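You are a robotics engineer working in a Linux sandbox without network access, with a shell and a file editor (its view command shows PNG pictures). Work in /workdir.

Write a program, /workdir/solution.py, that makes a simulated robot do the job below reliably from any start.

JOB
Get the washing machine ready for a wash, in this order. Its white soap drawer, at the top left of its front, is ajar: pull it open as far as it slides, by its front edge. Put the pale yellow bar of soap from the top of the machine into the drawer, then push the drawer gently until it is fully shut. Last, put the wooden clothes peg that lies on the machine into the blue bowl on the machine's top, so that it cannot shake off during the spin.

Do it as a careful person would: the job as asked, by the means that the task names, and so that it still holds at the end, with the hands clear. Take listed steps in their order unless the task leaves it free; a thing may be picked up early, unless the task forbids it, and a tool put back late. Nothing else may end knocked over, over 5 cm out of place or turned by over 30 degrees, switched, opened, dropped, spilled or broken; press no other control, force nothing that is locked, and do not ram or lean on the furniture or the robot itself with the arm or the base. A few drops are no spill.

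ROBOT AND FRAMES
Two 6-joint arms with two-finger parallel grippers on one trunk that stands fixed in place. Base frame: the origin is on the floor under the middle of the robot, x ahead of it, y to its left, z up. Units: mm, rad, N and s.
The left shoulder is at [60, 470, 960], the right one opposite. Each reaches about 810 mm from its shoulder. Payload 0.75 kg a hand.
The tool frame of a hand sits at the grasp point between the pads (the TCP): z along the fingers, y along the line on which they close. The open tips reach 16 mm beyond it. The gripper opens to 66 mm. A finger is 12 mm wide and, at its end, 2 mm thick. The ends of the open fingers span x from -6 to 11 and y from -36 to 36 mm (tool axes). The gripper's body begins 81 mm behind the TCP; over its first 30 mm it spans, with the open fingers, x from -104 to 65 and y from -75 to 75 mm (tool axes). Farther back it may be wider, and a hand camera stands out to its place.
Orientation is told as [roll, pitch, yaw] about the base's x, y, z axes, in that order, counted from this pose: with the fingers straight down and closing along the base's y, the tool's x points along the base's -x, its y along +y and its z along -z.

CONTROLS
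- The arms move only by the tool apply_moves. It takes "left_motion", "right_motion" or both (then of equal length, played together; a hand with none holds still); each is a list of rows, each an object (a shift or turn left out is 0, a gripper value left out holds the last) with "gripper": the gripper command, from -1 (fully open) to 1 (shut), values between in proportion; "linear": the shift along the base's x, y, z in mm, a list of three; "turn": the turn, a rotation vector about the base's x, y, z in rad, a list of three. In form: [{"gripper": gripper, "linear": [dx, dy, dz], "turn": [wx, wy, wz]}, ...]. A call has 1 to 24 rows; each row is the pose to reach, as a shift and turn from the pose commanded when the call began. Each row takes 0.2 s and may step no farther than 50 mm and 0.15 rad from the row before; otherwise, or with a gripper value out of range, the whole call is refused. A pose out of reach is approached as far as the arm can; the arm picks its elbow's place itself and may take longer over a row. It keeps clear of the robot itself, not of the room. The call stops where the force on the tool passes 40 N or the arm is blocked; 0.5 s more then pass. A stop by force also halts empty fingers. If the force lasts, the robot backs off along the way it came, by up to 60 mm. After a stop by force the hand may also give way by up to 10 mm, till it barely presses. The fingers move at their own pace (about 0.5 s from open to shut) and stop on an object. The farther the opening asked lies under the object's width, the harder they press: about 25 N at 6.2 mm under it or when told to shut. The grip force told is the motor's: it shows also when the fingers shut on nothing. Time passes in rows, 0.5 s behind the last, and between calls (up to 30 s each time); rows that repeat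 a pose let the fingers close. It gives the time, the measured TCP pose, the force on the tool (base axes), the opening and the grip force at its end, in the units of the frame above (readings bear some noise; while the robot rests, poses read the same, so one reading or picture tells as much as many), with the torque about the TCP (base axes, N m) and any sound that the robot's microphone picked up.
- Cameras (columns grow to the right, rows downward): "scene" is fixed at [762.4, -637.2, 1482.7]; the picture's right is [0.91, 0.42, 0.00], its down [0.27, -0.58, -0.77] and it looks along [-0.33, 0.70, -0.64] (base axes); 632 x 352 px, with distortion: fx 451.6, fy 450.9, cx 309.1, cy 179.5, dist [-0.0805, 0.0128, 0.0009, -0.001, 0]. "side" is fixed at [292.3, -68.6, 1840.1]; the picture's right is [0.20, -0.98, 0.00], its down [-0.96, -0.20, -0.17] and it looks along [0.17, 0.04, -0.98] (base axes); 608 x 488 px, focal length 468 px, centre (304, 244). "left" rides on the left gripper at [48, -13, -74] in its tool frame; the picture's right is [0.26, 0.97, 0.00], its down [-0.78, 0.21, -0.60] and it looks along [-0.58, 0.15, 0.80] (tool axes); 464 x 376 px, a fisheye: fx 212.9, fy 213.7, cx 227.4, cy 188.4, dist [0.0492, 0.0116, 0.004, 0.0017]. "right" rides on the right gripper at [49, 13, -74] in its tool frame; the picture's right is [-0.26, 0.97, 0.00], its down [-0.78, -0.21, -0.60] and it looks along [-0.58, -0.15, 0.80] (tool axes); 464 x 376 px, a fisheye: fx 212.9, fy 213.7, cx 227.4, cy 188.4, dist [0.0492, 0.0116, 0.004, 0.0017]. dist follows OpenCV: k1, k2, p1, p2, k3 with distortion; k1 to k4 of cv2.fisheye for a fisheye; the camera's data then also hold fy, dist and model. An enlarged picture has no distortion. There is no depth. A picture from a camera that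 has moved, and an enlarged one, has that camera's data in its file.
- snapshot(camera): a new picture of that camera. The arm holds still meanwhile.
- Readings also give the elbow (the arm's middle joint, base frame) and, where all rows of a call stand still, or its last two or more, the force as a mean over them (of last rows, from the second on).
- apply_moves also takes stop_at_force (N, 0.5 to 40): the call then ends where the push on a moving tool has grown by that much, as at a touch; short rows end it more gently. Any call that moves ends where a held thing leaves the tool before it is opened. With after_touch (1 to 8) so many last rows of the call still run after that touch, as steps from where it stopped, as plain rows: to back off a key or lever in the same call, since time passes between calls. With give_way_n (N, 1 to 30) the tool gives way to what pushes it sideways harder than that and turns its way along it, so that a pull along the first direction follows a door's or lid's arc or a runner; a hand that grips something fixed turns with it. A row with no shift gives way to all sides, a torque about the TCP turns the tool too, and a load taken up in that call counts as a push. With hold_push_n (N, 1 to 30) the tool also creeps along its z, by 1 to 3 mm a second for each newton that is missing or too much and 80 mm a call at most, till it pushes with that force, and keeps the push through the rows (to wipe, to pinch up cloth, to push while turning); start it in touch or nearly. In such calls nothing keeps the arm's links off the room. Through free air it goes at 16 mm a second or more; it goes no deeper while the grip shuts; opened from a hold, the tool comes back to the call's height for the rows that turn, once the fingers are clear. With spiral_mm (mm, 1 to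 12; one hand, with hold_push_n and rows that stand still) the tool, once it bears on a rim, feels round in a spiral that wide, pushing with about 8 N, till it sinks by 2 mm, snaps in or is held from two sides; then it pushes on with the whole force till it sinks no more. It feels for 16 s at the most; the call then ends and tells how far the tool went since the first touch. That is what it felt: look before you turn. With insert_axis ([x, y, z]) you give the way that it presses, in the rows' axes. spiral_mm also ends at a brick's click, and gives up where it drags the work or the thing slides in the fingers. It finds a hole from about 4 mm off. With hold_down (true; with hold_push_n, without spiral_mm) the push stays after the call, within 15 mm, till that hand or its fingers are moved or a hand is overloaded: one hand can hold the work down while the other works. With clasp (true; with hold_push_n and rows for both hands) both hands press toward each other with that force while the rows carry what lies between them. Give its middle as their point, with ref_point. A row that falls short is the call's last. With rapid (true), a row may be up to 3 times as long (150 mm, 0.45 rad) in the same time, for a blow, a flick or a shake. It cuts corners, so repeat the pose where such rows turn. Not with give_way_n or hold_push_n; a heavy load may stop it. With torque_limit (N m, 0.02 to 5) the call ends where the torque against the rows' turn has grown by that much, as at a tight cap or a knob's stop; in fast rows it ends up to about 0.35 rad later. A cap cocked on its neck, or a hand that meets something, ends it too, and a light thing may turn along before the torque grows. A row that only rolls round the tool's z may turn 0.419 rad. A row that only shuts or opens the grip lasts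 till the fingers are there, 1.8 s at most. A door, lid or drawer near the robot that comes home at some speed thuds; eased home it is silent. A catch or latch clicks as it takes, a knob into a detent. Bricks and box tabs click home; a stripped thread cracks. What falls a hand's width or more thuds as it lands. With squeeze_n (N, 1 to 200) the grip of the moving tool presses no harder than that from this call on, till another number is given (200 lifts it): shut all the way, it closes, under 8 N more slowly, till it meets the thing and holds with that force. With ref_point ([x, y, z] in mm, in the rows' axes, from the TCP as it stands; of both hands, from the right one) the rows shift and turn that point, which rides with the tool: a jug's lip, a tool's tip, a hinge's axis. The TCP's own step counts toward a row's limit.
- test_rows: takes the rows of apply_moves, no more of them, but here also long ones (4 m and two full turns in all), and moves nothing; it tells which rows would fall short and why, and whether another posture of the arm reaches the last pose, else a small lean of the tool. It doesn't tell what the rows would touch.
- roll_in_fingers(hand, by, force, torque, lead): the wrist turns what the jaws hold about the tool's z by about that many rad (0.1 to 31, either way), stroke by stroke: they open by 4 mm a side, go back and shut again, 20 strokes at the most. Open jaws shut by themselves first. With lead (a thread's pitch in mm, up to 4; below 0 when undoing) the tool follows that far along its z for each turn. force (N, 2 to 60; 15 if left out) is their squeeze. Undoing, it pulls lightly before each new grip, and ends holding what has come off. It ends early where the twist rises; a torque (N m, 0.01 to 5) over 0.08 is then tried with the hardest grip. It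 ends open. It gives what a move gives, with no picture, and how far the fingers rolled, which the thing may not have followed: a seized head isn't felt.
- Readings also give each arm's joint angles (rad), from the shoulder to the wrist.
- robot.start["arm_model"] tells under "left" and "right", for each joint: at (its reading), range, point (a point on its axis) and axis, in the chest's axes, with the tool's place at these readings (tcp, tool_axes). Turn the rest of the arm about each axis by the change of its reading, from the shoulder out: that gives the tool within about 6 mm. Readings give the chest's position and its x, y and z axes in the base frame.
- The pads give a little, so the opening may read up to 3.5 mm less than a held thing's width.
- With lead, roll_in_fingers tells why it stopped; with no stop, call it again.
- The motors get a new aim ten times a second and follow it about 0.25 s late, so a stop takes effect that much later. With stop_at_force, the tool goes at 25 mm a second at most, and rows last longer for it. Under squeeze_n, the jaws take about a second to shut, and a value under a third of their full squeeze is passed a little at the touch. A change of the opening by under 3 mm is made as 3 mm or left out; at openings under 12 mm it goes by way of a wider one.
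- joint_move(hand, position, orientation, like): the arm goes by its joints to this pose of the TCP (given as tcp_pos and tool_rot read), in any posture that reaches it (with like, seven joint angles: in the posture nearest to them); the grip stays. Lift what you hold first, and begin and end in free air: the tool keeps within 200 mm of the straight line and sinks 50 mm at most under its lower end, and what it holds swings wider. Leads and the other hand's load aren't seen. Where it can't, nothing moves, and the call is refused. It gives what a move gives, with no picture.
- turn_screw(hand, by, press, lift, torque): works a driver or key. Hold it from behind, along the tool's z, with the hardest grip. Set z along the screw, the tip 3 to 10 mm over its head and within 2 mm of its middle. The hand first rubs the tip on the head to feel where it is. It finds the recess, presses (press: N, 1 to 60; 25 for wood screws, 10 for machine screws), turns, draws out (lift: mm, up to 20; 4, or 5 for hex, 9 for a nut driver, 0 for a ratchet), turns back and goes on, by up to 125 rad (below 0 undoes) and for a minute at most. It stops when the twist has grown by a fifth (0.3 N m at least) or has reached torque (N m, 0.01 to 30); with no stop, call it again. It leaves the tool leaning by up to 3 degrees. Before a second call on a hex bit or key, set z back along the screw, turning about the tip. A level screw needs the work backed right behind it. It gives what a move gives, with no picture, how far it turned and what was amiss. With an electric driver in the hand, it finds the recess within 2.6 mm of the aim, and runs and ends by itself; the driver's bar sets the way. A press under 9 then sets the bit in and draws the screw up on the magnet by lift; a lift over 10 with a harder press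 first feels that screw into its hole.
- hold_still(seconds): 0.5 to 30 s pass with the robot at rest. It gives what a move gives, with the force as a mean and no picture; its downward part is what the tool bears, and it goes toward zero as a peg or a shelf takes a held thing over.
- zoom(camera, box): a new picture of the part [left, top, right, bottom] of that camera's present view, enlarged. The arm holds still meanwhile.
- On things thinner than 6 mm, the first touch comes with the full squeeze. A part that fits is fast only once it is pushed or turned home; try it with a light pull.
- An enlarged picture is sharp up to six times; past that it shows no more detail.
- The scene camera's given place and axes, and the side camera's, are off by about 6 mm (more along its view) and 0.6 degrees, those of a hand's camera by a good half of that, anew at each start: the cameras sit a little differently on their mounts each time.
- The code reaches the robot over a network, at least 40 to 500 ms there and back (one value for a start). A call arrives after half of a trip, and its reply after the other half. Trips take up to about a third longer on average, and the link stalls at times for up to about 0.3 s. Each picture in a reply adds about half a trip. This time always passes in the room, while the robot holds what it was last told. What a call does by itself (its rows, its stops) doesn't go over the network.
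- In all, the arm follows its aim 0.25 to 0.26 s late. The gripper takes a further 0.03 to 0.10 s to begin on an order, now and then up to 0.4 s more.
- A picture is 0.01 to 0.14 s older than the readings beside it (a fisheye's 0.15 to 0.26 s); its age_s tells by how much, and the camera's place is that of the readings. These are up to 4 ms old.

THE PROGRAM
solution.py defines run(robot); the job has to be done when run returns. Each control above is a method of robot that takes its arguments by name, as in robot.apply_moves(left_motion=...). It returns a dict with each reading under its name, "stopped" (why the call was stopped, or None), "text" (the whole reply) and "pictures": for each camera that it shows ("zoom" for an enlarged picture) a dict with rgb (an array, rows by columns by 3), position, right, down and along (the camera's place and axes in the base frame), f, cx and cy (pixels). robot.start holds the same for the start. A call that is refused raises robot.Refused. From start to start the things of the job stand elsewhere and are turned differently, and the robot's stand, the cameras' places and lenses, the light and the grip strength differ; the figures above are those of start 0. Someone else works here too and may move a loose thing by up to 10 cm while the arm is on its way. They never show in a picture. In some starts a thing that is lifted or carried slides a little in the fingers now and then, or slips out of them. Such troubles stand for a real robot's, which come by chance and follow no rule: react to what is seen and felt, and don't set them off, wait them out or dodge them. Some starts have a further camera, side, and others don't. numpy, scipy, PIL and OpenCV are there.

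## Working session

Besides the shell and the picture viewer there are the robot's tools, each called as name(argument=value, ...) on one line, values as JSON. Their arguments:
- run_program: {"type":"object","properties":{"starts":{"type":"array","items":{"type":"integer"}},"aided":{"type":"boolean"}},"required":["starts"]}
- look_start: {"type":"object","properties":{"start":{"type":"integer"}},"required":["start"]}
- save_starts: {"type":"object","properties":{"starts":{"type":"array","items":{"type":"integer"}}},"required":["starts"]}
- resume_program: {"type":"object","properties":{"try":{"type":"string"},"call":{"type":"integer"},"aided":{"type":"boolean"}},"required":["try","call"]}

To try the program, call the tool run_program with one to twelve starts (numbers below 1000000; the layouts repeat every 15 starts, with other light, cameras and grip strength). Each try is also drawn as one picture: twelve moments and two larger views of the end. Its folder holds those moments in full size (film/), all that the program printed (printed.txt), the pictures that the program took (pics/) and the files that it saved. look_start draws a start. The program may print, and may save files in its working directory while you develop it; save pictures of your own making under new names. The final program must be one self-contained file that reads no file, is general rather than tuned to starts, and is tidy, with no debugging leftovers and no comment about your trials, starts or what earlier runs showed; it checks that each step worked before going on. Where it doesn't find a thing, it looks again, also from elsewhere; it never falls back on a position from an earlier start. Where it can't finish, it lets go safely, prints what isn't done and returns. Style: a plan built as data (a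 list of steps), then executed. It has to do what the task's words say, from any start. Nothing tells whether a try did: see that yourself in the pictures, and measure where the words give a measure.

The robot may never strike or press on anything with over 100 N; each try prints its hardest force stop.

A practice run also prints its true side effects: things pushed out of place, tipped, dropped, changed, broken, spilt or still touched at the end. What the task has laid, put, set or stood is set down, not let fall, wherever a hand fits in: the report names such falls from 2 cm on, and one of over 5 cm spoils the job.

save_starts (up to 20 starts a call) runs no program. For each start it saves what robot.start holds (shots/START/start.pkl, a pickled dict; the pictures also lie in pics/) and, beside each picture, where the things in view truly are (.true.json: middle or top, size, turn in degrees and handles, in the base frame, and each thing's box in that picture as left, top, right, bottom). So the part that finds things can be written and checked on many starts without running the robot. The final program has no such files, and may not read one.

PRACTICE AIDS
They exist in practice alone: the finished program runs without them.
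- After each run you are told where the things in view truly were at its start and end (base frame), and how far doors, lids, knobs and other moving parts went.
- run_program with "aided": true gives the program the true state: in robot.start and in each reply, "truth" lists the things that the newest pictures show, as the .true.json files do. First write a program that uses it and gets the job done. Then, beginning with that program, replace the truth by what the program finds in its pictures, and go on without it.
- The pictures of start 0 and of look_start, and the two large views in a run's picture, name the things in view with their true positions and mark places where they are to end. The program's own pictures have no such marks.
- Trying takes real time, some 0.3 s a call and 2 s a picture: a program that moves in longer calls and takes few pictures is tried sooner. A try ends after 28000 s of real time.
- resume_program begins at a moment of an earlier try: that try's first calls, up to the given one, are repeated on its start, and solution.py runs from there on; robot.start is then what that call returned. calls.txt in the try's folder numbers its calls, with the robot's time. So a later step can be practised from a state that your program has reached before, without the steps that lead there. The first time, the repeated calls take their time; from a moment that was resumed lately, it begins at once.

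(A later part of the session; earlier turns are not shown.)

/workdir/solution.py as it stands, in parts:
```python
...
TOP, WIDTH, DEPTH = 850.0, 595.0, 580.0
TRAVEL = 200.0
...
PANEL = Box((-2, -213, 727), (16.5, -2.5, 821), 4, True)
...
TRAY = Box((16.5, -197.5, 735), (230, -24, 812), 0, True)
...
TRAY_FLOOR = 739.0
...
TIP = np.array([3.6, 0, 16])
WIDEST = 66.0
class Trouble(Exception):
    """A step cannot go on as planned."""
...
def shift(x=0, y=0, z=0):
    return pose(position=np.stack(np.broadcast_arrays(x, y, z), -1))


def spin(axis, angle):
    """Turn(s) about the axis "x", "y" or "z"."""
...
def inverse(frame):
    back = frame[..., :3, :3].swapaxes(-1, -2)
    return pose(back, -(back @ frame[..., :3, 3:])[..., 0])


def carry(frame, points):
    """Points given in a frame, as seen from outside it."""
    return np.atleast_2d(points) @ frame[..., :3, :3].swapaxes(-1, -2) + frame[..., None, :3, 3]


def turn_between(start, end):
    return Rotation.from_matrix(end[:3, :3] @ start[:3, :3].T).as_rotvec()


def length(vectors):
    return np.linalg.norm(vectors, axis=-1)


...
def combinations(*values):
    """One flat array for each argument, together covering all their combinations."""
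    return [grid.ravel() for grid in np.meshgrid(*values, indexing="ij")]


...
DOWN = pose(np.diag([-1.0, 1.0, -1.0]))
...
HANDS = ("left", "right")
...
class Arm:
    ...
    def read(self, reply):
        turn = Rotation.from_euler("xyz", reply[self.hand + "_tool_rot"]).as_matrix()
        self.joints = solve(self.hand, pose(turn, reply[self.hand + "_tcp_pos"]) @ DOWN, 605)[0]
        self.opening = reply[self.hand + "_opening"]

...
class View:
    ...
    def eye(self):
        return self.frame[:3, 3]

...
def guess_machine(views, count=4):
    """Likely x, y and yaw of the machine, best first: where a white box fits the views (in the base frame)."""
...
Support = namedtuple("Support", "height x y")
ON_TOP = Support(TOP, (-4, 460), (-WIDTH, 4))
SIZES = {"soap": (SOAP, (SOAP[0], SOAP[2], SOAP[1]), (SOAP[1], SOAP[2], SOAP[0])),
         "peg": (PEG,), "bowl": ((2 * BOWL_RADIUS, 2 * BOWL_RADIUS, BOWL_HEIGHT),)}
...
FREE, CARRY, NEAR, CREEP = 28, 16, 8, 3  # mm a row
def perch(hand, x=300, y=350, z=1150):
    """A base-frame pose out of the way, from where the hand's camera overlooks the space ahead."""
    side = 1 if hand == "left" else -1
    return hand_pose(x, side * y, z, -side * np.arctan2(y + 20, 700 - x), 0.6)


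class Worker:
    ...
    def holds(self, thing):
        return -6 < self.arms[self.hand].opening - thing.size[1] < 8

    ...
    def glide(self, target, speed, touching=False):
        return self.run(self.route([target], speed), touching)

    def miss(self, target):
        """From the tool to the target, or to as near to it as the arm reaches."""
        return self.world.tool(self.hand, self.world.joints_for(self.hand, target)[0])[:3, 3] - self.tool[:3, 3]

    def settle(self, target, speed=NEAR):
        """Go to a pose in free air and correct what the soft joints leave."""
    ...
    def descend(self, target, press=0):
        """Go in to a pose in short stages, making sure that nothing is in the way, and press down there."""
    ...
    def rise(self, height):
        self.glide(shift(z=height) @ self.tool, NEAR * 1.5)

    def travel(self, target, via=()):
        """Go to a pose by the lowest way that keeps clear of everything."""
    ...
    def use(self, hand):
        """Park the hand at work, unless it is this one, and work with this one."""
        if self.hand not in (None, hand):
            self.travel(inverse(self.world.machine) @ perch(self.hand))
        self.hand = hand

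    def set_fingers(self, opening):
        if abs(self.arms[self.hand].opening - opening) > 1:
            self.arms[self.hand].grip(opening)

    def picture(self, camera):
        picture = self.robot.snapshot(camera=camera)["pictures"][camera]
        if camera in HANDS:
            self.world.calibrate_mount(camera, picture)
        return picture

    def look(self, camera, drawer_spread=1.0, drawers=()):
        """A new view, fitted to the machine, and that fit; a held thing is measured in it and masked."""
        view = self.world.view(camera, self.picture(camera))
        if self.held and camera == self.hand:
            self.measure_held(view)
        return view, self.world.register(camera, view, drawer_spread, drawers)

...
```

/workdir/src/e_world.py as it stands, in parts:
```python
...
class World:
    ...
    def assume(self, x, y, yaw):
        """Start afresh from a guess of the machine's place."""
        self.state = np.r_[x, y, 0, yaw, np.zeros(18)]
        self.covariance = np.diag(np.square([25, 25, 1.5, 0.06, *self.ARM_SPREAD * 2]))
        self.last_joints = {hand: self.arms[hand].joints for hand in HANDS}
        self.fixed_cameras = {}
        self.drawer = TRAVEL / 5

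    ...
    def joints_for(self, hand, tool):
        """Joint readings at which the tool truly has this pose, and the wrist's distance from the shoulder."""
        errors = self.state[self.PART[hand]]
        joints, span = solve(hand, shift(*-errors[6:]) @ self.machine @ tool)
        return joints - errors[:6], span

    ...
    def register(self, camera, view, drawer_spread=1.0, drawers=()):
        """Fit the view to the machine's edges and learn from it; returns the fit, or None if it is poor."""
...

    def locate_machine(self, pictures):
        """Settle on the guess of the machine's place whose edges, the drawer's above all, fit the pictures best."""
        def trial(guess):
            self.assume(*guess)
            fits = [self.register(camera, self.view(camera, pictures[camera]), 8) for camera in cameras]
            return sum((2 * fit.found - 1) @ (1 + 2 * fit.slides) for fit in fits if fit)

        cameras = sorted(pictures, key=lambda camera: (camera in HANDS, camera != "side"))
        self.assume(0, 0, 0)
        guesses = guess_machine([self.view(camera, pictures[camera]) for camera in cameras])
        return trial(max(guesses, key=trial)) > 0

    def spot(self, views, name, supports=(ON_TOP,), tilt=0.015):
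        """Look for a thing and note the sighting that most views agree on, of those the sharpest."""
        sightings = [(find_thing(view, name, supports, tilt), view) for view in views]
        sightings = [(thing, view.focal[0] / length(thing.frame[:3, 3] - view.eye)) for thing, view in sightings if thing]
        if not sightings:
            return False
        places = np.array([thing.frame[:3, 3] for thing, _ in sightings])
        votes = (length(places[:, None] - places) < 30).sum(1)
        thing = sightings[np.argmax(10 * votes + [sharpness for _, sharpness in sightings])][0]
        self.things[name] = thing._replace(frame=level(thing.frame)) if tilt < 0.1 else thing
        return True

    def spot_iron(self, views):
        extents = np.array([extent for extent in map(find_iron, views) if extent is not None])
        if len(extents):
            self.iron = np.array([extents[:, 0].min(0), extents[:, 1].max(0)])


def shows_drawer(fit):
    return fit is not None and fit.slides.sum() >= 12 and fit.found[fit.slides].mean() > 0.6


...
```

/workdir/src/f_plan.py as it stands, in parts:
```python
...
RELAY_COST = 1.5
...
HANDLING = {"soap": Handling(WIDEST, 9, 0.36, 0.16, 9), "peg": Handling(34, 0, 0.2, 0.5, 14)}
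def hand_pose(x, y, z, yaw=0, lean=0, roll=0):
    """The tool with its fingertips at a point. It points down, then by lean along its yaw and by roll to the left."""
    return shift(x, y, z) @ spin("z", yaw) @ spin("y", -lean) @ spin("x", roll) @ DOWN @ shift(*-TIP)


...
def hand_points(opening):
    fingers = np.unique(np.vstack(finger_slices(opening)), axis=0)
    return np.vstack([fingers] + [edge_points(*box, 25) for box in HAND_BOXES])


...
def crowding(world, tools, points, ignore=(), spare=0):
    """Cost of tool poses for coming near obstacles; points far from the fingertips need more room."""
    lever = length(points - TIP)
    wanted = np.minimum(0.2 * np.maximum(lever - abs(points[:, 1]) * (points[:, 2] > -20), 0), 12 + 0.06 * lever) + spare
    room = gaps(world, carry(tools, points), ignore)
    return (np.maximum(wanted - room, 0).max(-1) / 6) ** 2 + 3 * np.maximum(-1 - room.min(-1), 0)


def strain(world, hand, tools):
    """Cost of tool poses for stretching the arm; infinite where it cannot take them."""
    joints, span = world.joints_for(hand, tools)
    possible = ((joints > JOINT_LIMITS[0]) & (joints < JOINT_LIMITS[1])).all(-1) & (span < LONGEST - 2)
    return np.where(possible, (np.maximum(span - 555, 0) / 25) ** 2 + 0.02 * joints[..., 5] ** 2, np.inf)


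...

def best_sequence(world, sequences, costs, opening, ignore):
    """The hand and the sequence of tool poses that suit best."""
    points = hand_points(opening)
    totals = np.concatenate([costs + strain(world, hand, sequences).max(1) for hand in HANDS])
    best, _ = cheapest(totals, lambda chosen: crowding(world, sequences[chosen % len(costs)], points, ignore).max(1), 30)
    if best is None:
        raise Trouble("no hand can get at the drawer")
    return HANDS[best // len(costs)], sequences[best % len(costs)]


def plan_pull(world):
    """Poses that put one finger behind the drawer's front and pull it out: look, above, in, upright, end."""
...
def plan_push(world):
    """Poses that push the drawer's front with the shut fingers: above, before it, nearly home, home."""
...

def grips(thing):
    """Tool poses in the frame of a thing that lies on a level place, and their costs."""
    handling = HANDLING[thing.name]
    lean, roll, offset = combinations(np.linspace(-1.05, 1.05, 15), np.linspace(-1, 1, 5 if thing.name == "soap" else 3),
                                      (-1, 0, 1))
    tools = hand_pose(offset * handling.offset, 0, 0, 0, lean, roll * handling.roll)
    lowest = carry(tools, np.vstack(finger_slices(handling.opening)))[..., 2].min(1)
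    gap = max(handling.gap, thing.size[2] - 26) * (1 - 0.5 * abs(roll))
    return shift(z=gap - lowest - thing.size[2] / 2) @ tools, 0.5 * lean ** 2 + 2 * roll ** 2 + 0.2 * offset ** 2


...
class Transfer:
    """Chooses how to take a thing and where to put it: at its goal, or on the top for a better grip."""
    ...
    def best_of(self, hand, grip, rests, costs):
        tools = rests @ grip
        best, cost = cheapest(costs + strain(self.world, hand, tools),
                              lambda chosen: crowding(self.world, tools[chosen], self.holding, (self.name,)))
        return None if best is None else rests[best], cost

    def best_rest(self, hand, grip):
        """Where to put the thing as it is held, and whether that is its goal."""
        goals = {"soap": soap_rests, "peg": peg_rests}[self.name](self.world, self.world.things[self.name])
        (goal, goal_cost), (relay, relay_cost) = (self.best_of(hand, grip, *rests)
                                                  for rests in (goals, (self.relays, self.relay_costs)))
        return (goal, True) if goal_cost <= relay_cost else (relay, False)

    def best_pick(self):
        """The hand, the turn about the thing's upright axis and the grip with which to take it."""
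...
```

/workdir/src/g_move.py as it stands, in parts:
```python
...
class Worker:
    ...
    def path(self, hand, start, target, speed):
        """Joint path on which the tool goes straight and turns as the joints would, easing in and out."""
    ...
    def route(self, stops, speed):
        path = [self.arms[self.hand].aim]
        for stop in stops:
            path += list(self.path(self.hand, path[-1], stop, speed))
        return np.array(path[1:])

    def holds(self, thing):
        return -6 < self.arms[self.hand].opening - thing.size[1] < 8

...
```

```bash
cd /workdir && python3 - <<'E'
p='src/e_world.py'; s=open(p).read()
s=s.replace('''        sightings = [(thing, view.focal[0] / length(thing.frame[:3, 3] - view.eye)) for thing, view in sightings if thing]
''','''        sightings = [(thing, view.focal[0] / length(thing.frame[:3, 3] - view.eye))
                     for thing, view in sightings if thing and not self.at_iron(thing.frame)]
''')
s=s.replace('''    def spot_iron(self, views):''','''    def at_iron(self, frame):
        return self.iron is not None and frame[0, 3] > self.iron[0, 0] - 20 and self.iron[0, 1] - 20 < frame[1, 3] < self.iron[1, 1] + 20

    def spot_iron(self, views):''')
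a=s.index('    def locate_machine'); b=s.index('    def spot(')
s=s[:a]+'''    def locate_machine(self, pictures):
        """Settle on the guess of the machine's place whose edges fit the pictures best; returns the views that fit."""
        def trial(guess):
            self.assume(*guess)
            pairs = []
            for camera in cameras:
                view = self.view(camera, pictures[camera])
                pairs.append((view, self.register(camera, view, 8)))
            return [(view, fit) for view, fit in pairs if fit]

        cameras = sorted(pictures, key=lambda camera: (camera in HANDS, camera != "side"))
        self.assume(0, 0, 0)
        guesses = guess_machine([self.view(camera, pictures[camera]) for camera in cameras])
        best = max(guesses, key=lambda guess: sum((2 * fit.found - 1) @ (1 + 2 * fit.slides) for _, fit in trial(guess)))
        pairs = trial(best)
        return [view for view, _ in pairs] if len(pairs) > 1 and any(shows_drawer(fit) for _, fit in pairs) else []

'''+s[b:]
open(p,'w').write(s)
E
cat > src/h_job.py <<'E'
# ---------------------------------------------------------------- the job

PERCHES = ((300, 350, 1150), (330, 250, 1120), (250, 440, 1200))
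LOOKOUTS = ((380, 180, 1070), (430, 40, 1060))
INWARD = np.array([1.0, 0, 0])


class Job(Worker):
    """The steps of the job. Each one checks its result and raises Trouble if it has to be tried again."""

    def survey(self):
        world = self.world
        for place in PERCHES:
            for self.hand in HANDS:
                self.glide(inverse(world.machine) @ perch(self.hand, *place), FREE)
            self.hand = None
            views = world.locate_machine({camera: self.picture(camera) for camera in self.cameras})
            if views:
                world.spot_iron(views)
                for name in SIZES:
                    world.spot(views, name)
                return
        raise Trouble("the machine is not to be seen")

    # The drawer.

    def gauge_drawer(self, *likely):
        """Measure how far the drawer is open with the hand's camera, from a second place if need be."""
        for step in (None, (-20, 0, 30), (45, 0, 0)):
            if step:
                self.glide(shift(*step) @ self.tool, CARRY)
            view, fit = self.look(self.hand, 6, likely)
            if shows_drawer(fit):
                return view
        raise Trouble("the drawer is not to be seen")

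    def press_home(self, goal, way, overshoot):
        """Creep along the way, past the goal if need be, until the tool has come to a stop close to it."""
        stalls = stops = 0
        for beyond in range(-11, 44, 4):
            before = self.tool[:3, 3]
            stops += bool(self.glide(shift(*way * beyond) @ goal, CREEP, touching=True))
            stalls = stalls + 1 if (self.tool[:3, 3] - before) @ way < 1.2 else 0
            if stops > 1 or (4 * stalls >= overshoot and self.miss(goal) @ way < 7):
                break
        self.glide(shift(*2 * way) @ self.tool, NEAR, touching=True)

    def slide(self, target):
        """Move the drawer along with the tool."""
        if all(self.glide(target, NEAR, touching=True) for _ in range(3)):
            raise Trouble("the drawer does not slide")

    def open_drawer(self):
        world = self.world
        hand, poses = plan_pull(world)
        self.use(hand)
        self.set_fingers(WIDEST)
        self.travel(poses[0])
        view = self.gauge_drawer(TRAVEL / 5, TRAVEL * 0.6, TRAVEL)
        if world.drawer > TRAVEL - 3:
            return
        world.spot([view], "soap")
        hand, (_, above, inside, upright, end) = plan_pull(world)
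        self.use(hand)
        self.set_fingers(44)
        self.travel(above)
        self.look(hand)
        self.settle(above)
        self.descend(inside)
        self.glide(upright, NEAR / 2, touching=True)
        self.set_fingers(0)
        if not 12 < self.arms[hand].opening < 32:
            raise Trouble("the fingers missed the drawer's front")
        start = self.tool[0, 3]
        self.slide(shift(x=15) @ end)
        self.press_home(end, -INWARD, 8)
        world.drawer = min(PANEL.low[0] + 9 - self.tool[0, 3], TRAVEL)
        self.set_fingers(44)
        self.rise(45)
        self.set_fingers(WIDEST)
        self.travel(shift(x=70, z=55) @ self.tool)
        self.gauge_drawer()
        if world.drawer < TRAVEL - 5:
            raise Trouble("the drawer is not fully open")
        world.drawer = TRAVEL

    def shut_drawer(self):
        world = self.world
        self.world.things.pop("soap", None)
        hand, (above, before, nearly, home) = plan_push(world)
        self.use(hand)
        self.set_fingers(WIDEST)
        self.travel(shift(z=30) @ above)
        self.look(hand, 4)
        self.set_fingers(0)
        hand, (above, before, nearly, home) = plan_push(world)
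        self.use(hand)
        self.set_fingers(0)
        self.travel(above)
        self.descend(before)
        self.slide(nearly)
        self.press_home(home, INWARD, 12)
        world.drawer = max(home[0, 3] - self.tool[0, 3], 0)
        self.glide(shift(x=-25, z=20) @ self.tool, NEAR)
        self.rise(70)
        self.set_fingers(WIDEST)
        self.travel(plan_drawer_view(world, hand))
        self.gauge_drawer()
        if world.drawer > 4:
            raise Trouble("the drawer is not fully shut")
        world.drawer = 0

    # The loose things.

    def supports(self, name):
        """Where a thing may lie, with its goal last."""
        world = self.world
        if name == "soap":
            x, y = (PANEL.high[0] - world.drawer, 0), (TRAY.low[1], TRAY.high[1])
            return ON_TOP, Support(TRAY.high[2], x, y), Support(TRAY_FLOOR, x, y)
        if name == "peg" and "bowl" in world.things:
            return ON_TOP, Support(TOP + 10, *(world.things["bowl"].frame[:2, 3, None] + (-55, 55)))
        return ON_TOP,

    def find(self, name):
        """Look for a thing with all cameras, and from further places until it is seen."""
        lookouts = [(hand, place) for place in (PERCHES[0], *LOOKOUTS) for hand in HANDS]
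        for hand, place in [(None, None)] + [pair for pair in lookouts if pair[1] != PERCHES[0] or pair[0] == self.hand]:
            if hand and self.held and hand != self.hand:
                continue
            if hand:
                self.use(hand)
                self.travel(inverse(self.world.machine) @ perch(hand, *place))
            views = [view for view, fit in map(self.look, self.cameras) if fit]
            if self.world.spot(views, name, self.supports(name)):
                return
        raise Trouble(f"the {name} is not to be seen")

    def watch(self, name, view=None):
        """Look at a thing from close by; tells whether it still lies as it did."""
        world, known = self.world, self.world.things[name]
        if not world.spot([view or self.look(self.hand)[0]], name, self.supports(name)):
            self.find(name)
            return False
        seen = world.things[name]
        if (seen.frame @ inverse(known.frame))[0, 0] < 0:
            seen = world.things[name] = seen._replace(frame=seen.frame @ spin("z", np.pi))
        turned = name != "bowl" and length(turn_between(known.frame, seen.frame)) > 0.25
        return length(seen.frame[:3, 3] - known.frame[:3, 3]) < 18 and seen.size == known.size and not turned

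    def pick(self, transfer):
        """Take the thing as planned; tells whether it did, which it does not if the thing lies otherwise."""
        world, name = self.world, transfer.name
        hand, turn, grip = transfer.best_pick()
        self.use(hand)
        self.set_fingers(WIDEST)
        self.travel(world.things[name].frame @ turn @ grip @ shift(z=-70))
        if not self.watch(name):
            return False
        self.set_fingers(HANDLING[name].opening)
        self.settle(world.things[name].frame @ turn @ grip @ shift(z=-34))
        if not self.watch(name):
            return False
        thing = world.things[name]
        self.settle(thing.frame @ turn @ grip @ shift(z=-30))
        self.descend(thing.frame @ turn @ grip, press=4 * (name == "peg"))
        self.set_fingers(0)
        if not self.holds(thing):
            raise Trouble(f"the fingers missed the {name}")
        self.held = thing._replace(frame=inverse(grip))
        self.rise(30)
        self.look(hand)
        return True

    def put_down(self, transfer):
        """Set the held thing down at its goal or, for a better grip, on the top; tells whether at its goal."""
        world, name = self.world, transfer.name
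        for _ in range(4):
            rest, final = transfer.best_rest(self.hand, inverse(self.held.frame))
            height = {"soap": 95, "peg": 60}[name] if final else 30
            hover = shift(z=height) @ rest @ inverse(self.held.frame)
            over_edge = final and name == "soap" and self.tool[0, 3] > 0
            self.travel(hover, [shift(x=-rest[0, 3], z=40) @ hover] * bool(over_edge))
            view, _ = self.look(self.hand, 3)
            if not (final and name == "peg") or self.watch("bowl", view):
                break
        else:
            raise Trouble("the bowl does not stay in its place")
        rest, still_final = transfer.best_rest(self.hand, inverse(self.held.frame), near=rest)
        tool = rest @ inverse(self.held.frame)
        self.settle(shift(z=height - 8) @ tool)
        self.descend(tool, press=3)
        world.things[name], self.held = self.held._replace(frame=rest), None
        self.set_fingers(min(world.things[name].size[1] + 14, WIDEST))
        self.rise(height + 10)
        self.set_fingers(WIDEST)
        return final

    def at_goal(self, name):
        x, y, z = self.world.things[name].frame[:3, 3]
        if name == "soap":
            return z < TRAY.high[2] - 30
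        return length(self.world.things["bowl"].frame[:2, 3] - (x, y)) < 50

    def bring(self, name):
        """Bring the soap into the drawer or the peg into the bowl."""
        world = self.world
        for needed in ("bowl", name):
            if needed not in world.things:
                self.find(needed)
        for relays in range(8):
            if not self.held and self.at_goal(name):
                return
            transfer = Transfer(world, name, RELAY_COST + 0.3 * relays)
            if self.held or self.pick(transfer):
                self.put_down(transfer)
                self.watch(name)
        raise Trouble(f"the {name} did not get to its place")

    # Clearing up.

    def back_off(self):
        """Let go of the drawer, if that is held, and take the hand up and clear."""
        if self.hand:
            if not self.held and self.tool[2, 3] < TOP + 60:
                self.glide(self.tool, NEAR, touching=True)
                self.set_fingers(min(self.arms[self.hand].opening + 16, WIDEST))
            self.rise(max(TOP + 80 - self.tool[2, 3], 0))

    def recover(self, name=None):
        self.back_off()
        if name and not self.held:
            self.set_fingers(WIDEST)
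            self.find(name)

    def finish(self):
        """Set down on the top what is still held, and park."""
        self.back_off()
        if self.held:
            transfer = Transfer(self.world, self.held.name, -np.inf)
            self.put_down(transfer)
        self.use(None)


Step = namedtuple("Step", "text action things tries")
PLAN = [
    Step("find the machine and the things on it", Job.survey, (), 2),
    Step("pull the soap drawer fully open", Job.open_drawer, (), 4),
    Step("put the soap into the drawer", Job.bring, ("soap",), 7),
    Step("push the drawer shut", Job.shut_drawer, (), 4),
    Step("put the peg into the bowl", Job.bring, ("peg",), 7),
]


def carry_out(job, step):
    for attempt in range(step.tries):
        try:
            if attempt:
                job.recover(*step.things)
            step.action(job, *step.things)
            return True
        except (Trouble, job.robot.Refused) as trouble:
            print(f"{step.text}: {trouble}")
    return False


def run(robot):
    job = Job(robot)
    left_to_do = list(PLAN)
    while left_to_do and carry_out(job, left_to_do[0]):
        print("done:", left_to_do.pop(0).text)
    for step in left_to_do:
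        print("NOT done:", step.text)
    if not carry_out(job, Step("let go and park the hands", Job.finish, (), 3)):
        print("NOT done: let go and park the hands")
E
python3 - <<'E'
p='/workdir/src/f_plan.py'; s=open(p).read()
s=s.replace('''def best_sequence(world, sequences, costs, opening, ignore):''','''def best_sequence(world, sequences, costs, opening, ignore):''')
s=s.replace('''def grips(thing):''','''def plan_drawer_view(world, hand):
    """A tool pose whose camera looks down past the top's front edge on the drawer."""
    y, yaw, lean = combinations((-60, -110, -160), np.linspace(-1.6, 1.6, 9), (0, 0.2, 0.4, 0.6))
    tools = hand_pose(0, y, 925, yaw, lean)
    tools = shift(x=5 - (tools @ world.mount[hand])[:, 0, 3]) @ tools
    costs = strain(world, hand, tools) + lean + 0.5 * np.cos(yaw)
    return tools[np.argmin(costs + crowding(world, tools, hand_points(WIDEST)))]


def grips(thing):''')
s=s.replace('''    def best_rest(self, hand, grip):
        """Where to put the thing as it is held, and whether that is its goal."""
        goals = {"soap": soap_rests, "peg": peg_rests}[self.name](self.world, self.world.things[self.name])
        (goal, goal_cost), (relay, relay_cost) = (self.best_of(hand, grip, *rests)
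                                                  for rests in (goals, (self.relays, self.relay_costs)))
        return (goal, True) if goal_cost <= relay_cost else (relay, False)
''','''    def best_rest(self, hand, grip, near=None):
        """Where to put the thing as it is held, if need be close to a pose, and whether that is its goal."""
        goals = {"soap": soap_rests, "peg": peg_rests}[self.name](self.world, self.world.things[self.name])
        choices = []
        for rests, costs in (goals, (self.relays, self.relay_costs)):
            if near is not None:
                costs = costs + (length(rests[:, :3, 3] - near[:3, 3]) / 50) ** 2 + 2 * length(rests[:, :3, 0] - near[:3, 0]) ** 2
            choices.append(self.best_of(hand, grip, rests, costs))
        final = choices[0][1] <= choices[1][1]
        if choices[not final][0] is None:
            raise Trouble(f"the {self.name} cannot be put anywhere as it is held")
        return choices[not final][0], final
''')
open(p,'w').write(s)
E
cat > src/z_dev.py <<'E'


# ================================================================ development only
import pickle, time, sys
np.set_printoptions(suppress=True, precision=1, linewidth=220)
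NAMES = {'soap': 'home-made soap bar', 'peg': 'clothes peg', 'bowl': 'bowl'}
class Spy:
    def __init__(s, robot):
        s.r, s.Refused, s.start = robot, robot.Refused, robot.start
        s.th = {t['name']: t for t in robot.start.get('truth', [])}; s.n = 0; s.t = 0; s.log = []; s.out = open('dev.txt', 'w'); s.last = {}
        d = s.th.get('washing machine soap drawer'); s.M = None
        if d:
            R = spin('z', np.arctan2(-d['axis'][1], -d['axis'][0])); h = np.array(d['handles'][0], float); h[2] = 0
            s.M = shift(*h) @ R @ shift(64 + d['now'] - 40, 107.5, 0)
    def say(s, *a): print(f'[{s.n} t{s.t:.0f}]', *a, file=s.out, flush=True)
    def got(s, r):
        s.n += 1; s.t = r.get('t', s.t)
        for t in r.get('truth', []): s.th[t['name']] = t
        return r
    def apply_moves(s, **k):
        r = s.got(s.r.apply_moves(**k)); s.last = r
        extra = [l for l in r['text'].split('\n') if 'sound' in l.lower() or 'heard' in l.lower()]
        if r['stopped'] or extra: s.say('STOP' if r['stopped'] else '', r['stopped'], extra)
        return r
    def snapshot(s, **k): return s.got(s.r.snapshot(**k))
    def true(s, n):
        t = s.th.get(NAMES[n])
        return None if t is None or s.M is None else inverse(s.M) @ shift(*t['centre']) @ spin('z', np.radians(t['yaw']))
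def _yaw(T): return np.degrees(np.arctan2(T[1, 0], T[0, 0]))
def _ang(G):
    y, l, r = Rotation.from_matrix((G @ inverse(DOWN))[:3, :3]).as_euler('ZYX'); return f'y{y:.2f} l{-l:.2f} r{r:.2f}'
def _wrap(cls, name, after):
    f = getattr(cls, name)
    def g(self, *a, **k):
        out = f(self, *a, **k); after(self, out, *a, **k); return out
    setattr(cls, name, g)
def _terr(t):
    T = SPY.true(t.name)
    return '' if T is None else f'err {t.frame[:3, 3] - T[:3, 3]} {(_yaw(t.frame) - _yaw(T) + 90) % 180 - 90:.0f} tilt {SPY.th[NAMES[t.name]].get("tilt")}'
def _look(j, out, c, *a, **k):
    v, f = out; w = j.world; E = inverse(SPY.M) @ w.machine if SPY.M is not None else np.eye(4)
    SPY.say('look', c, f'{f.found.sum()}/{len(f.found)} sl {f.found[f.slides].sum()}/{f.slides.sum()} ch {f.change[:3]} {np.degrees(f.change[3:6])}' if f else 'NOFIT',
            f'd {w.drawer:.1f}/{SPY.th.get("washing machine soap drawer", {}).get("now")}')
    if j.held and c == j.hand:
        SPY.say('   held', _ang(inverse(j.held.frame)), carry(inverse(j.held.frame), TIP)[0], _terr(j.held._replace(frame=j.tool @ j.held.frame)))
def _picture(j, p, c):
    import copy as cp
    w = cp.copy(j.world); st = {k: cp.deepcopy(v) for k, v in w.__dict__.items() if k not in ('arms', 'finger_pictures', 'things')}
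    SPY.log.append(dict(n=SPY.n, camera=c, picture=p, world=st, things={k: tuple(v) for k, v in w.things.items()}, held=j.held and tuple(j.held), hand=j.hand,
                        arms={h: (a.joints, a.opening) for h, a in j.arms.items()}, truth=dict(SPY.th), M=SPY.M))
def _spot(w, ok, views, name, *a, **k):
    SPY.say('spot', name, len(views), (w.things[name].frame[:3, 3], w.things[name].size, _terr(w.things[name])) if ok else 'NOT FOUND')
def _glide(j, out, target, speed, touching=False):
    SPY.say('  glide', j.hand[0], target[:3, 3], 'miss', j.miss(target), 'T' if touching else '', 'F', np.array(SPY.last.get(j.hand + '_force')))
def _travel(j, out, target, via=()): SPY.say('travel', j.hand, target[:3, 3], _ang(target), 'miss', j.miss(target), f'span {j.world.joints_for(j.hand, target)[1]:.0f}')
_wrap(Worker, 'look', _look); _wrap(Worker, 'picture', _picture); _wrap(World, 'spot', _spot); _wrap(Worker, 'glide', _glide); _wrap(Worker, 'travel', _travel)
_wrap(Arm, 'grip', lambda a, out, o: SPY.say('grip', o, '->', a.opening))
_wrap(World, 'locate_machine', lambda w, out, p: SPY.say('locate', len(out), w.state[:3], f'{np.degrees(w.state[3]):.1f}', None if SPY.M is None else SPY.M[:2, 3], f'd {w.drawer:.1f}'))
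_wrap(Transfer, 'best_pick', lambda t, out: SPY.say('PICK', t.name, out[0], f'cost {t.cost:.1f} turn {_yaw(out[1]):.0f}', _ang(out[2]), carry(out[2], TIP)[0]))
_wrap(Transfer, 'best_rest', lambda t, out, h, g, **k: SPY.say('REST', out[1], out[0][:3, 3], f'tilt {np.degrees(np.arccos(out[0][2, 2])):.0f}', _ang(out[0] @ g)))
_run, _print = run, print
def print(*a, **k):
    _print(*a, **k)
    if 'file' not in k: SPY.say('###', *a)
def run(robot):
    global SPY
    SPY = Spy(robot)
    try: _run(SPY)
    finally: pickle.dump(SPY.log, open('log.pkl', 'wb'))
E
cat > build.sh <<'E'
#!/bin/sh
# build.sh dev|final
cd /workdir
if [ "$1" = final ]; then cat src/[a-y]_*.py > solution.py; else cat src/[a-z]_*.py > solution.py; fi
python3 -c "import solution" && wc -l solution.py
E
chmod +x build.sh; ./build.sh dev
```

```text
1475 solution.py
```

run_program(starts=[6], aided=true)

```text
start 6: the program crashed; ended at 9 s after 6 calls; force stops 0; side effects: none; picture: runs/012_start6/film.png
truly, at the start (base frame, mm): washing machine soap drawer middle [507.0, 106.0, 770.0], slid to 40.0 (shut 0.0, open 200.0); home-made soap bar middle [501.0, 123.0, 867.0], turned -146.0 degrees; clothes peg middle [538.0, 38.0, 855.0], turned 19.0 degrees; bowl middle [591.0, -140.0, 877.0], turned 125.0 degrees; washing machine program dial middle [456.0, -75.0, 776.0], turned to -0.0 degrees (shut 0.0, open 315.0); washing machine power button middle [464.0, -230.0, 760.0], slid to -0.0 (shut 0.0, open 2.0)
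truly, at the end (base frame, mm): washing machine soap drawer middle [507.0, 106.0, 770.0], slid to 40.0 (shut 0.0, open 200.0); home-made soap bar middle [501.0, 123.0, 867.0], turned -146.0 degrees; clothes peg middle [538.0, 38.0, 855.0], turned 19.0 degrees; bowl middle [591.0, -140.0, 877.0], turned 125.0 degrees; clay cup middle [581.0, -540.0, 915.0], turned 43.0 degrees; washing machine start button middle [464.0, -335.0, 760.0], slid to -0.0 (shut 0.0, open 2.0)
truly, parts that move: washing machine soap drawer slides from 0 (shut) to 200 (open) mm: 40 at the start, 40 to 40 on the way, 40 at the end; washing machine program dial turns from 0 (shut) to 315 (open) degrees: -0 at the start, -0 to -0 on the way, -0 at the end; washing machine power button slides from 0 (shut) to 2 (open) mm: -0 at the start, -0 to -0 on the way, -0 at the end; washing machine start button slides from 0 (shut) to 2 (open) mm: -0 at the start, -0 to -0 on the way, -0 at the end
done: find the machine and the things on it
Traceback (most recent call last):
  File "solution.py", line 1474, in run
    try: _run(SPY)
         ~~~~^^^^^
  File "solution.py", line 1401, in run
    while left_to_do and carry_out(job, left_to_do[0]):
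                         ~~~~~~~~~^^^^^^^^^^^^^^^^^^^^
  File "solution.py", line 1391, in carry_out
    step.action(job, *step.things)
    ~~~~~~~~~~~^^^^^^^^^^^^^^^^^^^
  File "solution.py", line 1189, in open_drawer
    self.travel(poses[0])
    ~~~~~~~~~~~^^^^^^^^^^
  File "solution.py", line 1441, in g
    out = f(self, *a, **k); after(self, out, *a, **k); return out
  File "solution.py", line 1091, in travel
    path = self.route(stops[start[2, 3] >= height:] + [target] * (target[2, 3] < height), CARRY if self.held else FREE)
                      ~~~~~^^^^^^^^^^^^^^^^^^^^^^^^
TypeError: slice indices must be integers or None or have an __index__ method
```

```bash
cd /workdir && python3 - <<'E'
p='src/g_move.py'; s=open(p).read()
s=s.replace('''            path = self.route(stops[start[2, 3] >= height:] + [target] * (target[2, 3] < height), CARRY if self.held else FREE)
''','''            path = self.route(stops + [target], CARRY if self.held else FREE)
''')
s=s.replace('''        for stop in stops:
            path += list(self.path(self.hand, path[-1], stop, speed))
        return np.array(path[1:])
''','''        for stop in stops:
            leg = self.path(self.hand, path[-1], stop, speed)
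            if abs(leg[-1] - path[-1]).max() > 0.003 or (stop is stops[-1] and len(path) == 1):
                path += list(leg)
        return np.array(path[1:])
''')
open(p,'w').write(s)
E
./build.sh dev; cat runs/012_start6/dev.txt
```

```text
1477 solution.py
[1 t4]   glide l [ 295.5  354.1 1165.2] miss [ 1.5 -0.7  4. ]  F [ 7.1 -3.5  9. ]
[2 t8]   glide r [ 295.5 -354.1 1165.2] miss [ 1.2 -1.6  4.1]  F [7.8 3.9 9.1]
[6 t8] locate 4 [475.7 221.9   0.2] 0.1 [466.  217.5] d 38.8
[6 t8] spot soap 4 (array([ 32. , -94.5, 867.6]), (70.0, 50.0, 35.0), 'err [-3.  -0.   0.6] 2 tilt 0')
[6 t8] spot peg 4 (array([  69.2, -180.1,  855. ]), (72.0, 12.0, 10.0), 'err [-2.8 -0.6 -0. ] 0 tilt 0')
[6 t8] spot bowl 4 (array([ 122.6, -356.7,  877.1]), (140.0, 140.0, 53.0), 'err [-2.4  0.8  0.1] 55 tilt 0')
[6 t8] ### done: find the machine and the things on it
```

run_program(starts=[6], aided=true)

```text
start 6: the program ran to its end; ended at 214 s after 109 calls; force stops 2, the hardest at 40 N; side effects: none; picture: runs/013_start6/film.png
truly, at the start (base frame, mm): washing machine soap drawer middle [507.0, 106.0, 770.0], slid to 40.0 (shut 0.0, open 200.0); home-made soap bar middle [501.0, 123.0, 867.0], turned -146.0 degrees; clothes peg middle [538.0, 38.0, 855.0], turned 19.0 degrees; bowl middle [591.0, -140.0, 877.0], turned 125.0 degrees; washing machine program dial middle [456.0, -75.0, 776.0], turned to -0.0 degrees (shut 0.0, open 315.0); washing machine power button middle [464.0, -230.0, 760.0], slid to -0.0 (shut 0.0, open 2.0)
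truly, at the end (base frame, mm): washing machine soap drawer middle [547.0, 106.0, 770.0], slid to -0.0 (shut 0.0, open 200.0); home-made soap bar middle [560.0, 148.0, 758.0], turned 90.0 degrees; clothes peg middle [588.0, -144.0, 865.0], turned 38.0 degrees; bowl middle [591.0, -140.0, 877.0], turned 125.0 degrees; clay cup middle [581.0, -540.0, 915.0], turned 43.0 degrees; washing machine start button middle [464.0, -335.0, 760.0], slid to -0.0 (shut 0.0, open 2.0)
truly, parts that move: washing machine soap drawer slides from 0 (shut) to 200 (open) mm: 40 at the start, -0 to 200 on the way, -0 at the end; washing machine program dial turns from 0 (shut) to 315 (open) degrees: -0 at the start, -0 to -0 on the way, -0 at the end; washing machine power button slides from 0 (shut) to 2 (open) mm: -0 at the start, -0 to -0 on the way, -0 at the end; washing machine start button slides from 0 (shut) to 2 (open) mm: -0 at the start, -0 to -0 on the way, -0 at the end; iron heat dial turns from 0 (shut) to 270 (open) degrees: 0 at the start, 0 to 0 on the way, 0 at the end; washing machine door turns from 0 (shut) to 130 (open) degrees: 0 at the start, 0 to 0 on the way, 0 at the end
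done: find the machine and the things on it
done: pull the soap drawer fully open
done: put the soap into the drawer
done: push the drawer shut
done: put the peg into the bowl
```

```bash
cd /workdir && cut -c1-190 runs/013_start6/dev.txt | tail -n +8 | sed 's/  */ /g'
```

```text
[7 t17] travel left [-52.6 -47.3 908.2] y-1.57 l0.15 r0.30 miss [-3.6 1.8 0.1] span 427
[8 t17] look left 142/191 sl 32/63 ch [-3.5 3.8 2.8] [-0. -0.2 -0.1] d 38.8/40.0
[9 t20] glide l [-65.5 -52.9 935.3] miss [ 1.3 -1.2 -1.7] F [ 10.8 -10.3 -3.2]
[10 t20] look left 136/166 sl 31/47 ch [-0.1 1. 0.4] [ 0.1 -0.1 -0. ] d 38.7/40.0
[10 t20] spot soap 1 (array([ 35.1, -104.4, 862.6]), (70.0, 50.0, 35.0), 'err [ 0.1 -9.9 -4.4] 1 tilt 0')
[11 t22] grip 44 -> 44.0
[12 t24] travel left [-37.5 -49.6 854.8] y-1.57 l-0.00 r0.30 miss [-0.3 3.7 -1.1] span 439
[13 t24] look left 176/201 sl 67/74 ch [-1.1 -4.6 2.1] [ 0.1 -0.1 0.3] d 38.6/40.0
[14 t26] glide l [-37.5 -49.6 854.8] miss [ 0.8 0.8 -0.7] F [ 1.1 -2.3 -6.1]
[15 t28] glide l [-37.9 -50. 834.2] miss [ 0.1 -0.9 2.6] F [ 1.5 -3.1 5.4]
[16 t29] glide l [-37.5 -49.6 812.8] miss [-0.3 -1.1 1.3] F [ 2.2 -2.1 5.4]
[17 t34] glide l [-55. -49.6 819. ] miss [-3.7 -1.5 -1.7] T F [-8.3 8.5 0.5]
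[18 t36] grip 0 -> 23.0
[19 t40] glide l [-178.8 -49.6 819. ] miss [-3.5 -1. -3. ] T F [12. -9.4 -2.3]
[20 t41] glide l [-182.8 -49.6 819. ] miss [-3.1 -1.1 -2.9] T F [ 10.9 -10. -4.4]
[21 t43] glide l [-186.8 -49.6 819. ] miss [-2.2 -1.1 -2.7] T F [ 10.8 -10. -4.6]
[22 t44] glide l [-190.8 -49.6 819. ] miss [-2.8 -1.1 -2.7] T F [11.4 -8.2 -4.7]
[23 t46] glide l [-194.8 -49.6 819. ] miss [-3.2 -0.9 -3.1] T F [11. -9.5 -4.8]
[24 t48] glide l [-198.8 -49.6 819. ] miss [-6.6 -1.2 -3.1] T F [ 16.2 -11.1 -6.9]
[25 t49] glide l [-202.8 -49.6 819. ] miss [-10.3 -1.4 -3.1] T F [ 22.5 -16.8 -10.2]
[26 t51] glide l [-194.5 -48.2 822.1] miss [-2.2 0.1 -0. ] T F [ 10.4 -14.2 -7.5]
[27 t52] grip 44 -> 44.3
[28 t54] glide l [-192. -47.7 868. ] miss [-1.7 -0. -3.3] F [-1.4 0.6 -8.8]
[29 t55] grip 66.0 -> 65.9
[30 t57] travel left [-119.8 -48.2 926.9] y-1.56 l0.03 r0.09 miss [ 1.2 -0.6 1.4] span 432
[31 t57] look left 103/132 sl 35/40 ch [-0. -2.1 -0. ] [-0.4 0.1 0.5] d 199.0/200.0
[31 t57] ### done: pull the soap drawer fully open
[31 t57] PICK soap left cost 1.2 turn 0 y0.00 l0.30 r0.00 [ 9. 0. -7.1]
[32 t65] travel left [ 24.5 -111.9 938.8] y0.61 l0.30 r0.00 miss [-0.3 0.9 0.6] span 578
[33 t65] look left 98/107 sl 0/0 ch [ 0.2 0.4 -2.1] [-0.1 0.4 -0.1] d 200.0/200.0
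[33 t65] spot soap 1 (array([ 33.1, -95.9, 863. ]), (70.0, 50.0, 35.0), 'err [-1.9 -1.4 -4. ] 0 tilt 0')
[34 t68] glide l [ 31.2 -97.3 904.8] miss [-0.2 -0.3 -1. ] F [ 19.9 -19.9 0.8]
[35 t68] look left 101/112 sl 0/0 ch [ 0. 0.6 -2. ] [0. 0. 0.1] d 200.0/200.0
[35 t68] spot soap 1 (array([ 32.9, -97.5, 865. ]), (70.0, 50.0, 35.0), 'err [-2.1 -3. -2. ] 0 tilt 0')
[36 t70] glide l [ 31.9 -98.2 903. ] miss [ 0.2 -0.8 6.7] F [-16.8 15.2 -2.1]
[37 t72] glide l [ 31.9 -98.2 903. ] miss [-0.4 -0.7 -5.8] F [ 20.5 -19.3 0.9]
[38 t73] glide l [ 31.9 -98.2 903. ] miss [-1.1 -0. 1.8] F [-12.7 13.2 -0.6]
[39 t74] glide l [ 36.1 -95.7 887.7] miss [ 1.2 0.4 -0.4] F [ 2.8 -4.5 4.8]
[40 t76] glide l [ 39.3 -93.2 874.3] miss [-0.2 0.7 0.2] F [ 1.4 -2.2 5.5]
[41 t77] grip 0 -> 49.4
[42 t79] glide l [ 39.5 -92.5 900.4] miss [ 0.1 -1.1 0.8] F [ 0. 0.9 -9. ]
[43 t79] look left 44/46 sl 0/0 ch [-0.2 -0. -0.3] [-0. 0. -0.] d 200.0/200.0
[43 t79] held y0.01 l0.28 r-0.02 [ 10. -0.6 -11.2] err [-2. -3.6 -2.5] 0 tilt 0
[43 t79] REST True [-110. -68.3 762.5] tilt 11 y-1.56 l0.08 r-0.02
[46 t92] travel left [-110.2 -78.2 860.7] y-1.56 l0.08 r-0.02 miss [ 1.8 0.7 -1.6] span 445
[47 t92] look left 67/98 sl 16/17 ch [ 1.1 -2.9 2.7] [ 0.5 0. -0.3] d 199.7/200.0
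[47 t92] held y0.01 l0.27 r-0.01 [ 9.5 -0.1 -11.3] err [-3.1 -1.1 -4.6] -1 tilt 11
[47 t92] REST True [-110. -68.3 762.5] tilt 11 y-1.56 l0.07 r-0.00
[48 t94] glide l [-110. -77.8 852.8] miss [-0.3 -0.9 1.5] F [-10.2 11.3 -0.5]
[49 t96] glide l [-109.8 -77.1 829.9] miss [-0.2 0.3 1.5] F [ 0.8 -0.7 3.7]
[50 t97] glide l [-109.9 -77.3 808.5] miss [-0.3 -0.3 -0.8] F [ 2.1 -1.2 4.3]
[51 t99] glide l [-109.9 -77.5 787.1] miss [ 1.3 -0.4 -0.5] F [0.5 0.2 3.6]
[52 t101] glide l [-110. -77.8 762.8] miss [-1.1 2.3 -1.7] T F [-8.8 8.6 3.8]
[53 t104] grip 64.0 -> 64.5
[54 t106] glide l [-109.2 -80.1 869.4] miss [-2.2 1.8 -2.6] F [ 0. 1.9 -8.8]
[55 t108] grip 66.0 -> 64.5
[56 t108] look left 79/107 sl 20/20 ch [ 0.3 -0.3 -0.1] [ 0.2 0. -0. ] d 199.7/200.0
[56 t108] spot soap 1 (array([-107.9, -69.5, 754.3]), (70.0, 50.0, 35.0), 'err [-1.9 0. -3.7] 0 tilt 0')
[56 t108] ### done: put the soap into the drawer
[57 t109] grip 66.0 -> 64.5
[58 t114] travel left [-225.8 -107. 936.3] y-0.00 l0.35 r0.00 miss [ 0.2 -2.1 0.1] span 413
[59 t114] look left 144/147 sl 80/82 ch [-0.8 -0.1 1. ] [-0. 0.2 -0.1] d 200.0/200.0
[60 t116] grip 0 -> 0.0
[61 t118] travel left [-226.1 -107. 906.3] y-0.00 l0.35 r0.00 miss [-0.4 1.4 2.4] span 402
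[62 t120] glide l [-225.8 -108. 882.7] miss [ 0.9 2. -0.6] F [ 1.4 -2.1 6.9]
[63 t122] glide l [-225.9 -107.7 861.6] miss [ 0. -0.9 -2. ] F [ 0.1 -2.6 5.6]
[64 t124] glide l [-226. -107.3 840.4] miss [-1.1 -1.1 0.6] F [ 0.5 -2.7 5.7]
[65 t125] glide l [-226.1 -107. 819.3] miss [ 1.2 -0.1 1.2] F [ 0.8 -0.6 5.1]
[67 t132] glide l [ -26.3 -107. 818.5] miss [1.2 2.9 0.3] T F [-11.5 11.7 2.9]
[68 t134] glide l [ -22.3 -107. 818.5] miss [0.4 2.7 0.4] T F [-11.6 11.7 2.2]
[69 t136] glide l [ -18.3 -107. 818.5] miss [1.5 2.8 0.3] T F [-12.4 10.8 1.9]
[70 t137] glide l [ -14.3 -107. 818.5] miss [3.3 2.8 0.3] T F [-15.7 14.2 3.9]
[71 t139] glide l [ -10.3 -107. 818.5] miss [6.2 3.1 0.5] T F [-19.4 15.8 5.3]
[72 t140] None ['heard: click']
[72 t140] glide l [ -6.3 -107. 818.5] miss [8. 3.7 1. ] T F [-23.2 17.5 6.9]
[73 t142] glide l [ -2.3 -107. 818.5] miss [11.4 4.8 1.8] T F [-29.2 20.5 9.8]
[74 t143] STOP stopped in row 4 (left hand): the force on the tool passed its limit at 40 N (the readings are from after the stop); the commanded pose is now the measured one []
[74 t143] glide l [ 1.7 -107. 818.5] miss [16. 8. 2.4] T F [ 2. -3.6 -0.3]
[75 t146] STOP stopped in row 10 (left hand): the force on the tool passed its limit at 40 N (the readings are from after the stop); the commanded pose is now the measured one []
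[75 t146] glide l [ 5.7 -107. 818.5] miss [19.9 8.7 2.6] T F [ 0.5 -1.8 1.1]
[76 t147] glide l [ -12.2 -115.7 816. ] miss [ 1.8 1. -1.2] T F [-5.4 2.4 -1.6]
[77 t149] glide l [ -39. -116.7 837.2] miss [ -3.2 4.1 -13.4] F [ 10.5 -12.5 -5.6]
[78 t152] glide l [ -35.7 -120.8 920.6] miss [ 0.2 0.8 -3.3] F [ 0.3 0.8 -8.1]
[79 t153] grip 66.0 -> 65.6
[80 t159] travel left [-10.9 -56.4 941. ] y1.60 l-0.00 r0.00 miss [-0.1 -0.3 0.7] span 538
[81 t159] look left 41/42 sl 21/22 ch [-1.3 -0.4 -0.9] [0.1 0.2 0.1] d 0.0/-0.0
[81 t159] ### done: push the drawer shut
[81 t159] PICK peg right cost 1.3 turn 14 y0.00 l0.75 r0.00 [-14. 0. -1.7]
[83 t168] travel left [-175.2 130. 1164.6] y-0.75 l0.60 r-0.00 miss [ 1.9 -0.4 -1.8] span 405
[84 t172] travel right [ 10.9 -218.7 918.7] y0.58 l0.75 r0.00 miss [ 0.8 -1.4 1.6] span 518
[85 t172] look right 49/61 sl 13/16 ch [-6. 5.3 3.4] [-0.1 -0.5 0.7] d 0.2/-0.0
[85 t172] spot peg 1 (array([ 73.7, -171.3, 849.5]), (72.0, 12.0, 10.0), 'err [ 1.7 8.2 -5.5] 0 tilt 0')
[86 t174] grip 34 -> 34.0
[87 t176] glide r [ 35.9 -196.5 886.9] miss [ 0.3 -0.4 0.4] F [-15.3 -19.3 0.3]
[88 t176] look right 42/59 sl 13/17 ch [-0.3 0.1 -0.4] [-0.1 0. 0. ] d 0.3/-0.0
[88 t176] spot peg 1 (array([ 74.9, -171.1, 849.9]), (72.0, 12.0, 10.0), 'err [ 2.9 8.4 -5.1] 0 tilt 0')
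[89 t178] glide r [ 39.2 -194.6 884.3] miss [-0.2 -1.9 -0.2] F [-14.2 -19.8 1.4]
[90 t180] glide r [ 39.2 -194.6 884.3] miss [ 0.1 -0.9 0.3] F [16.8 20.9 -5.3]
[91 t181] glide r [ 47.7 -188.6 873.2] miss [0.1 3.7 1.2] F [-15.6 -20.1 1.8]
[92 t183] glide r [ 56.3 -183.4 858.4] miss [ -0.9 -2.3 -11.4] T F [-17.8 -21.5 6.7]
[93 t185] grip 0 -> 11.1
[94 t186] glide r [ 56.7 -178.6 899.9] miss [-2.5 -1.3 0.2] F [-0.6 -3.5 -8.3]
[95 t186] look right 43/44 sl 10/10 ch [-0.3 0.2 0.1] [0.1 0.1 0. ] d 0.3/-0.0
[95 t186] held y0.00 l0.75 r0.00 [-14. 0. -1.7] err [ 2. 11.5 1.4] -1 tilt 1
[95 t186] REST True [ 122.6 -356.7 874. ] tilt 17 y0.70 l0.45 r0.00
[97 t194] travel right [ 109.2 -368. 952.5] y0.70 l0.45 r0.00 miss [1.3 3.2 0.8] span 557
[98 t194] look right 59/68 sl 9/9 ch [ 1.9 2.9 -3.7] [-0.1 -0. -0.2] d 0.3/-0.0
[98 t194] held y0.00 l0.75 r0.00 [-14. 0. -1.7] err [2.4 9.8 1.8] -1 tilt 18
[98 t194] spot bowl 1 (array([ 122.2, -355.4, 878.3]), (140.0, 140.0, 53.0), 'err [-2.8 2.1 1.3] 55 tilt 0')
[98 t194] REST True [ 122.2 -355.4 874. ] tilt 17 y0.70 l0.45 r0.00
[99 t196] glide r [ 108.8 -366.7 944.5] miss [-1.7 -2.2 -1.2] F [-20.8 -13.5 -2.9]
[100 t197] glide r [ 108.8 -366.7 944.5] miss [ 1. -1.3 0.4] F [26. 15. 1.5]
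[101 t199] glide r [ 108.1 -365.8 927. ] miss [ 1.5 -1.3 0.5] F [4.3 2.5 6. ]
[102 t200] glide r [ 108.4 -366.2 909.7] miss [-0.4 1.5 -1.3] F [3.7 3.4 6.3]
[103 t203] glide r [ 108.8 -366.7 889.5] miss [-1.8 1.6 -5.7] T F [-12.7 -8.7 5.8]
[104 t204] grip 26.0 -> 26.2
[105 t206] glide r [ 109.7 -368.6 958.1] miss [ 0.6 2.8 -2.9] F [-2.8 -0.8 -9.4]
[106 t208] grip 66.0 -> 65.9
[107 t208] look right 46/63 sl 5/5 ch [-5.3 0.4 6.3] [0.1 0. 0. ] d 0.3/-0.0
[107 t208] spot peg 1 (array([ 116.9, -362.6, 866.6]), (72.0, 12.0, 10.0), 'err [-5.1 -1.1 1.6] -0 tilt 0')
[107 t208] ### done: put the peg into the bowl
[108 t210] glide r [ 114.9 -371.8 957. ] miss [-1.1 0.2 -5. ] F [ 4.6 1.6 -2.4]
[109 t214] travel right [-177.3 -579.4 1164.5] y0.74 l0.60 r0.00 miss [1.7 0.8 4. ] span 406
```

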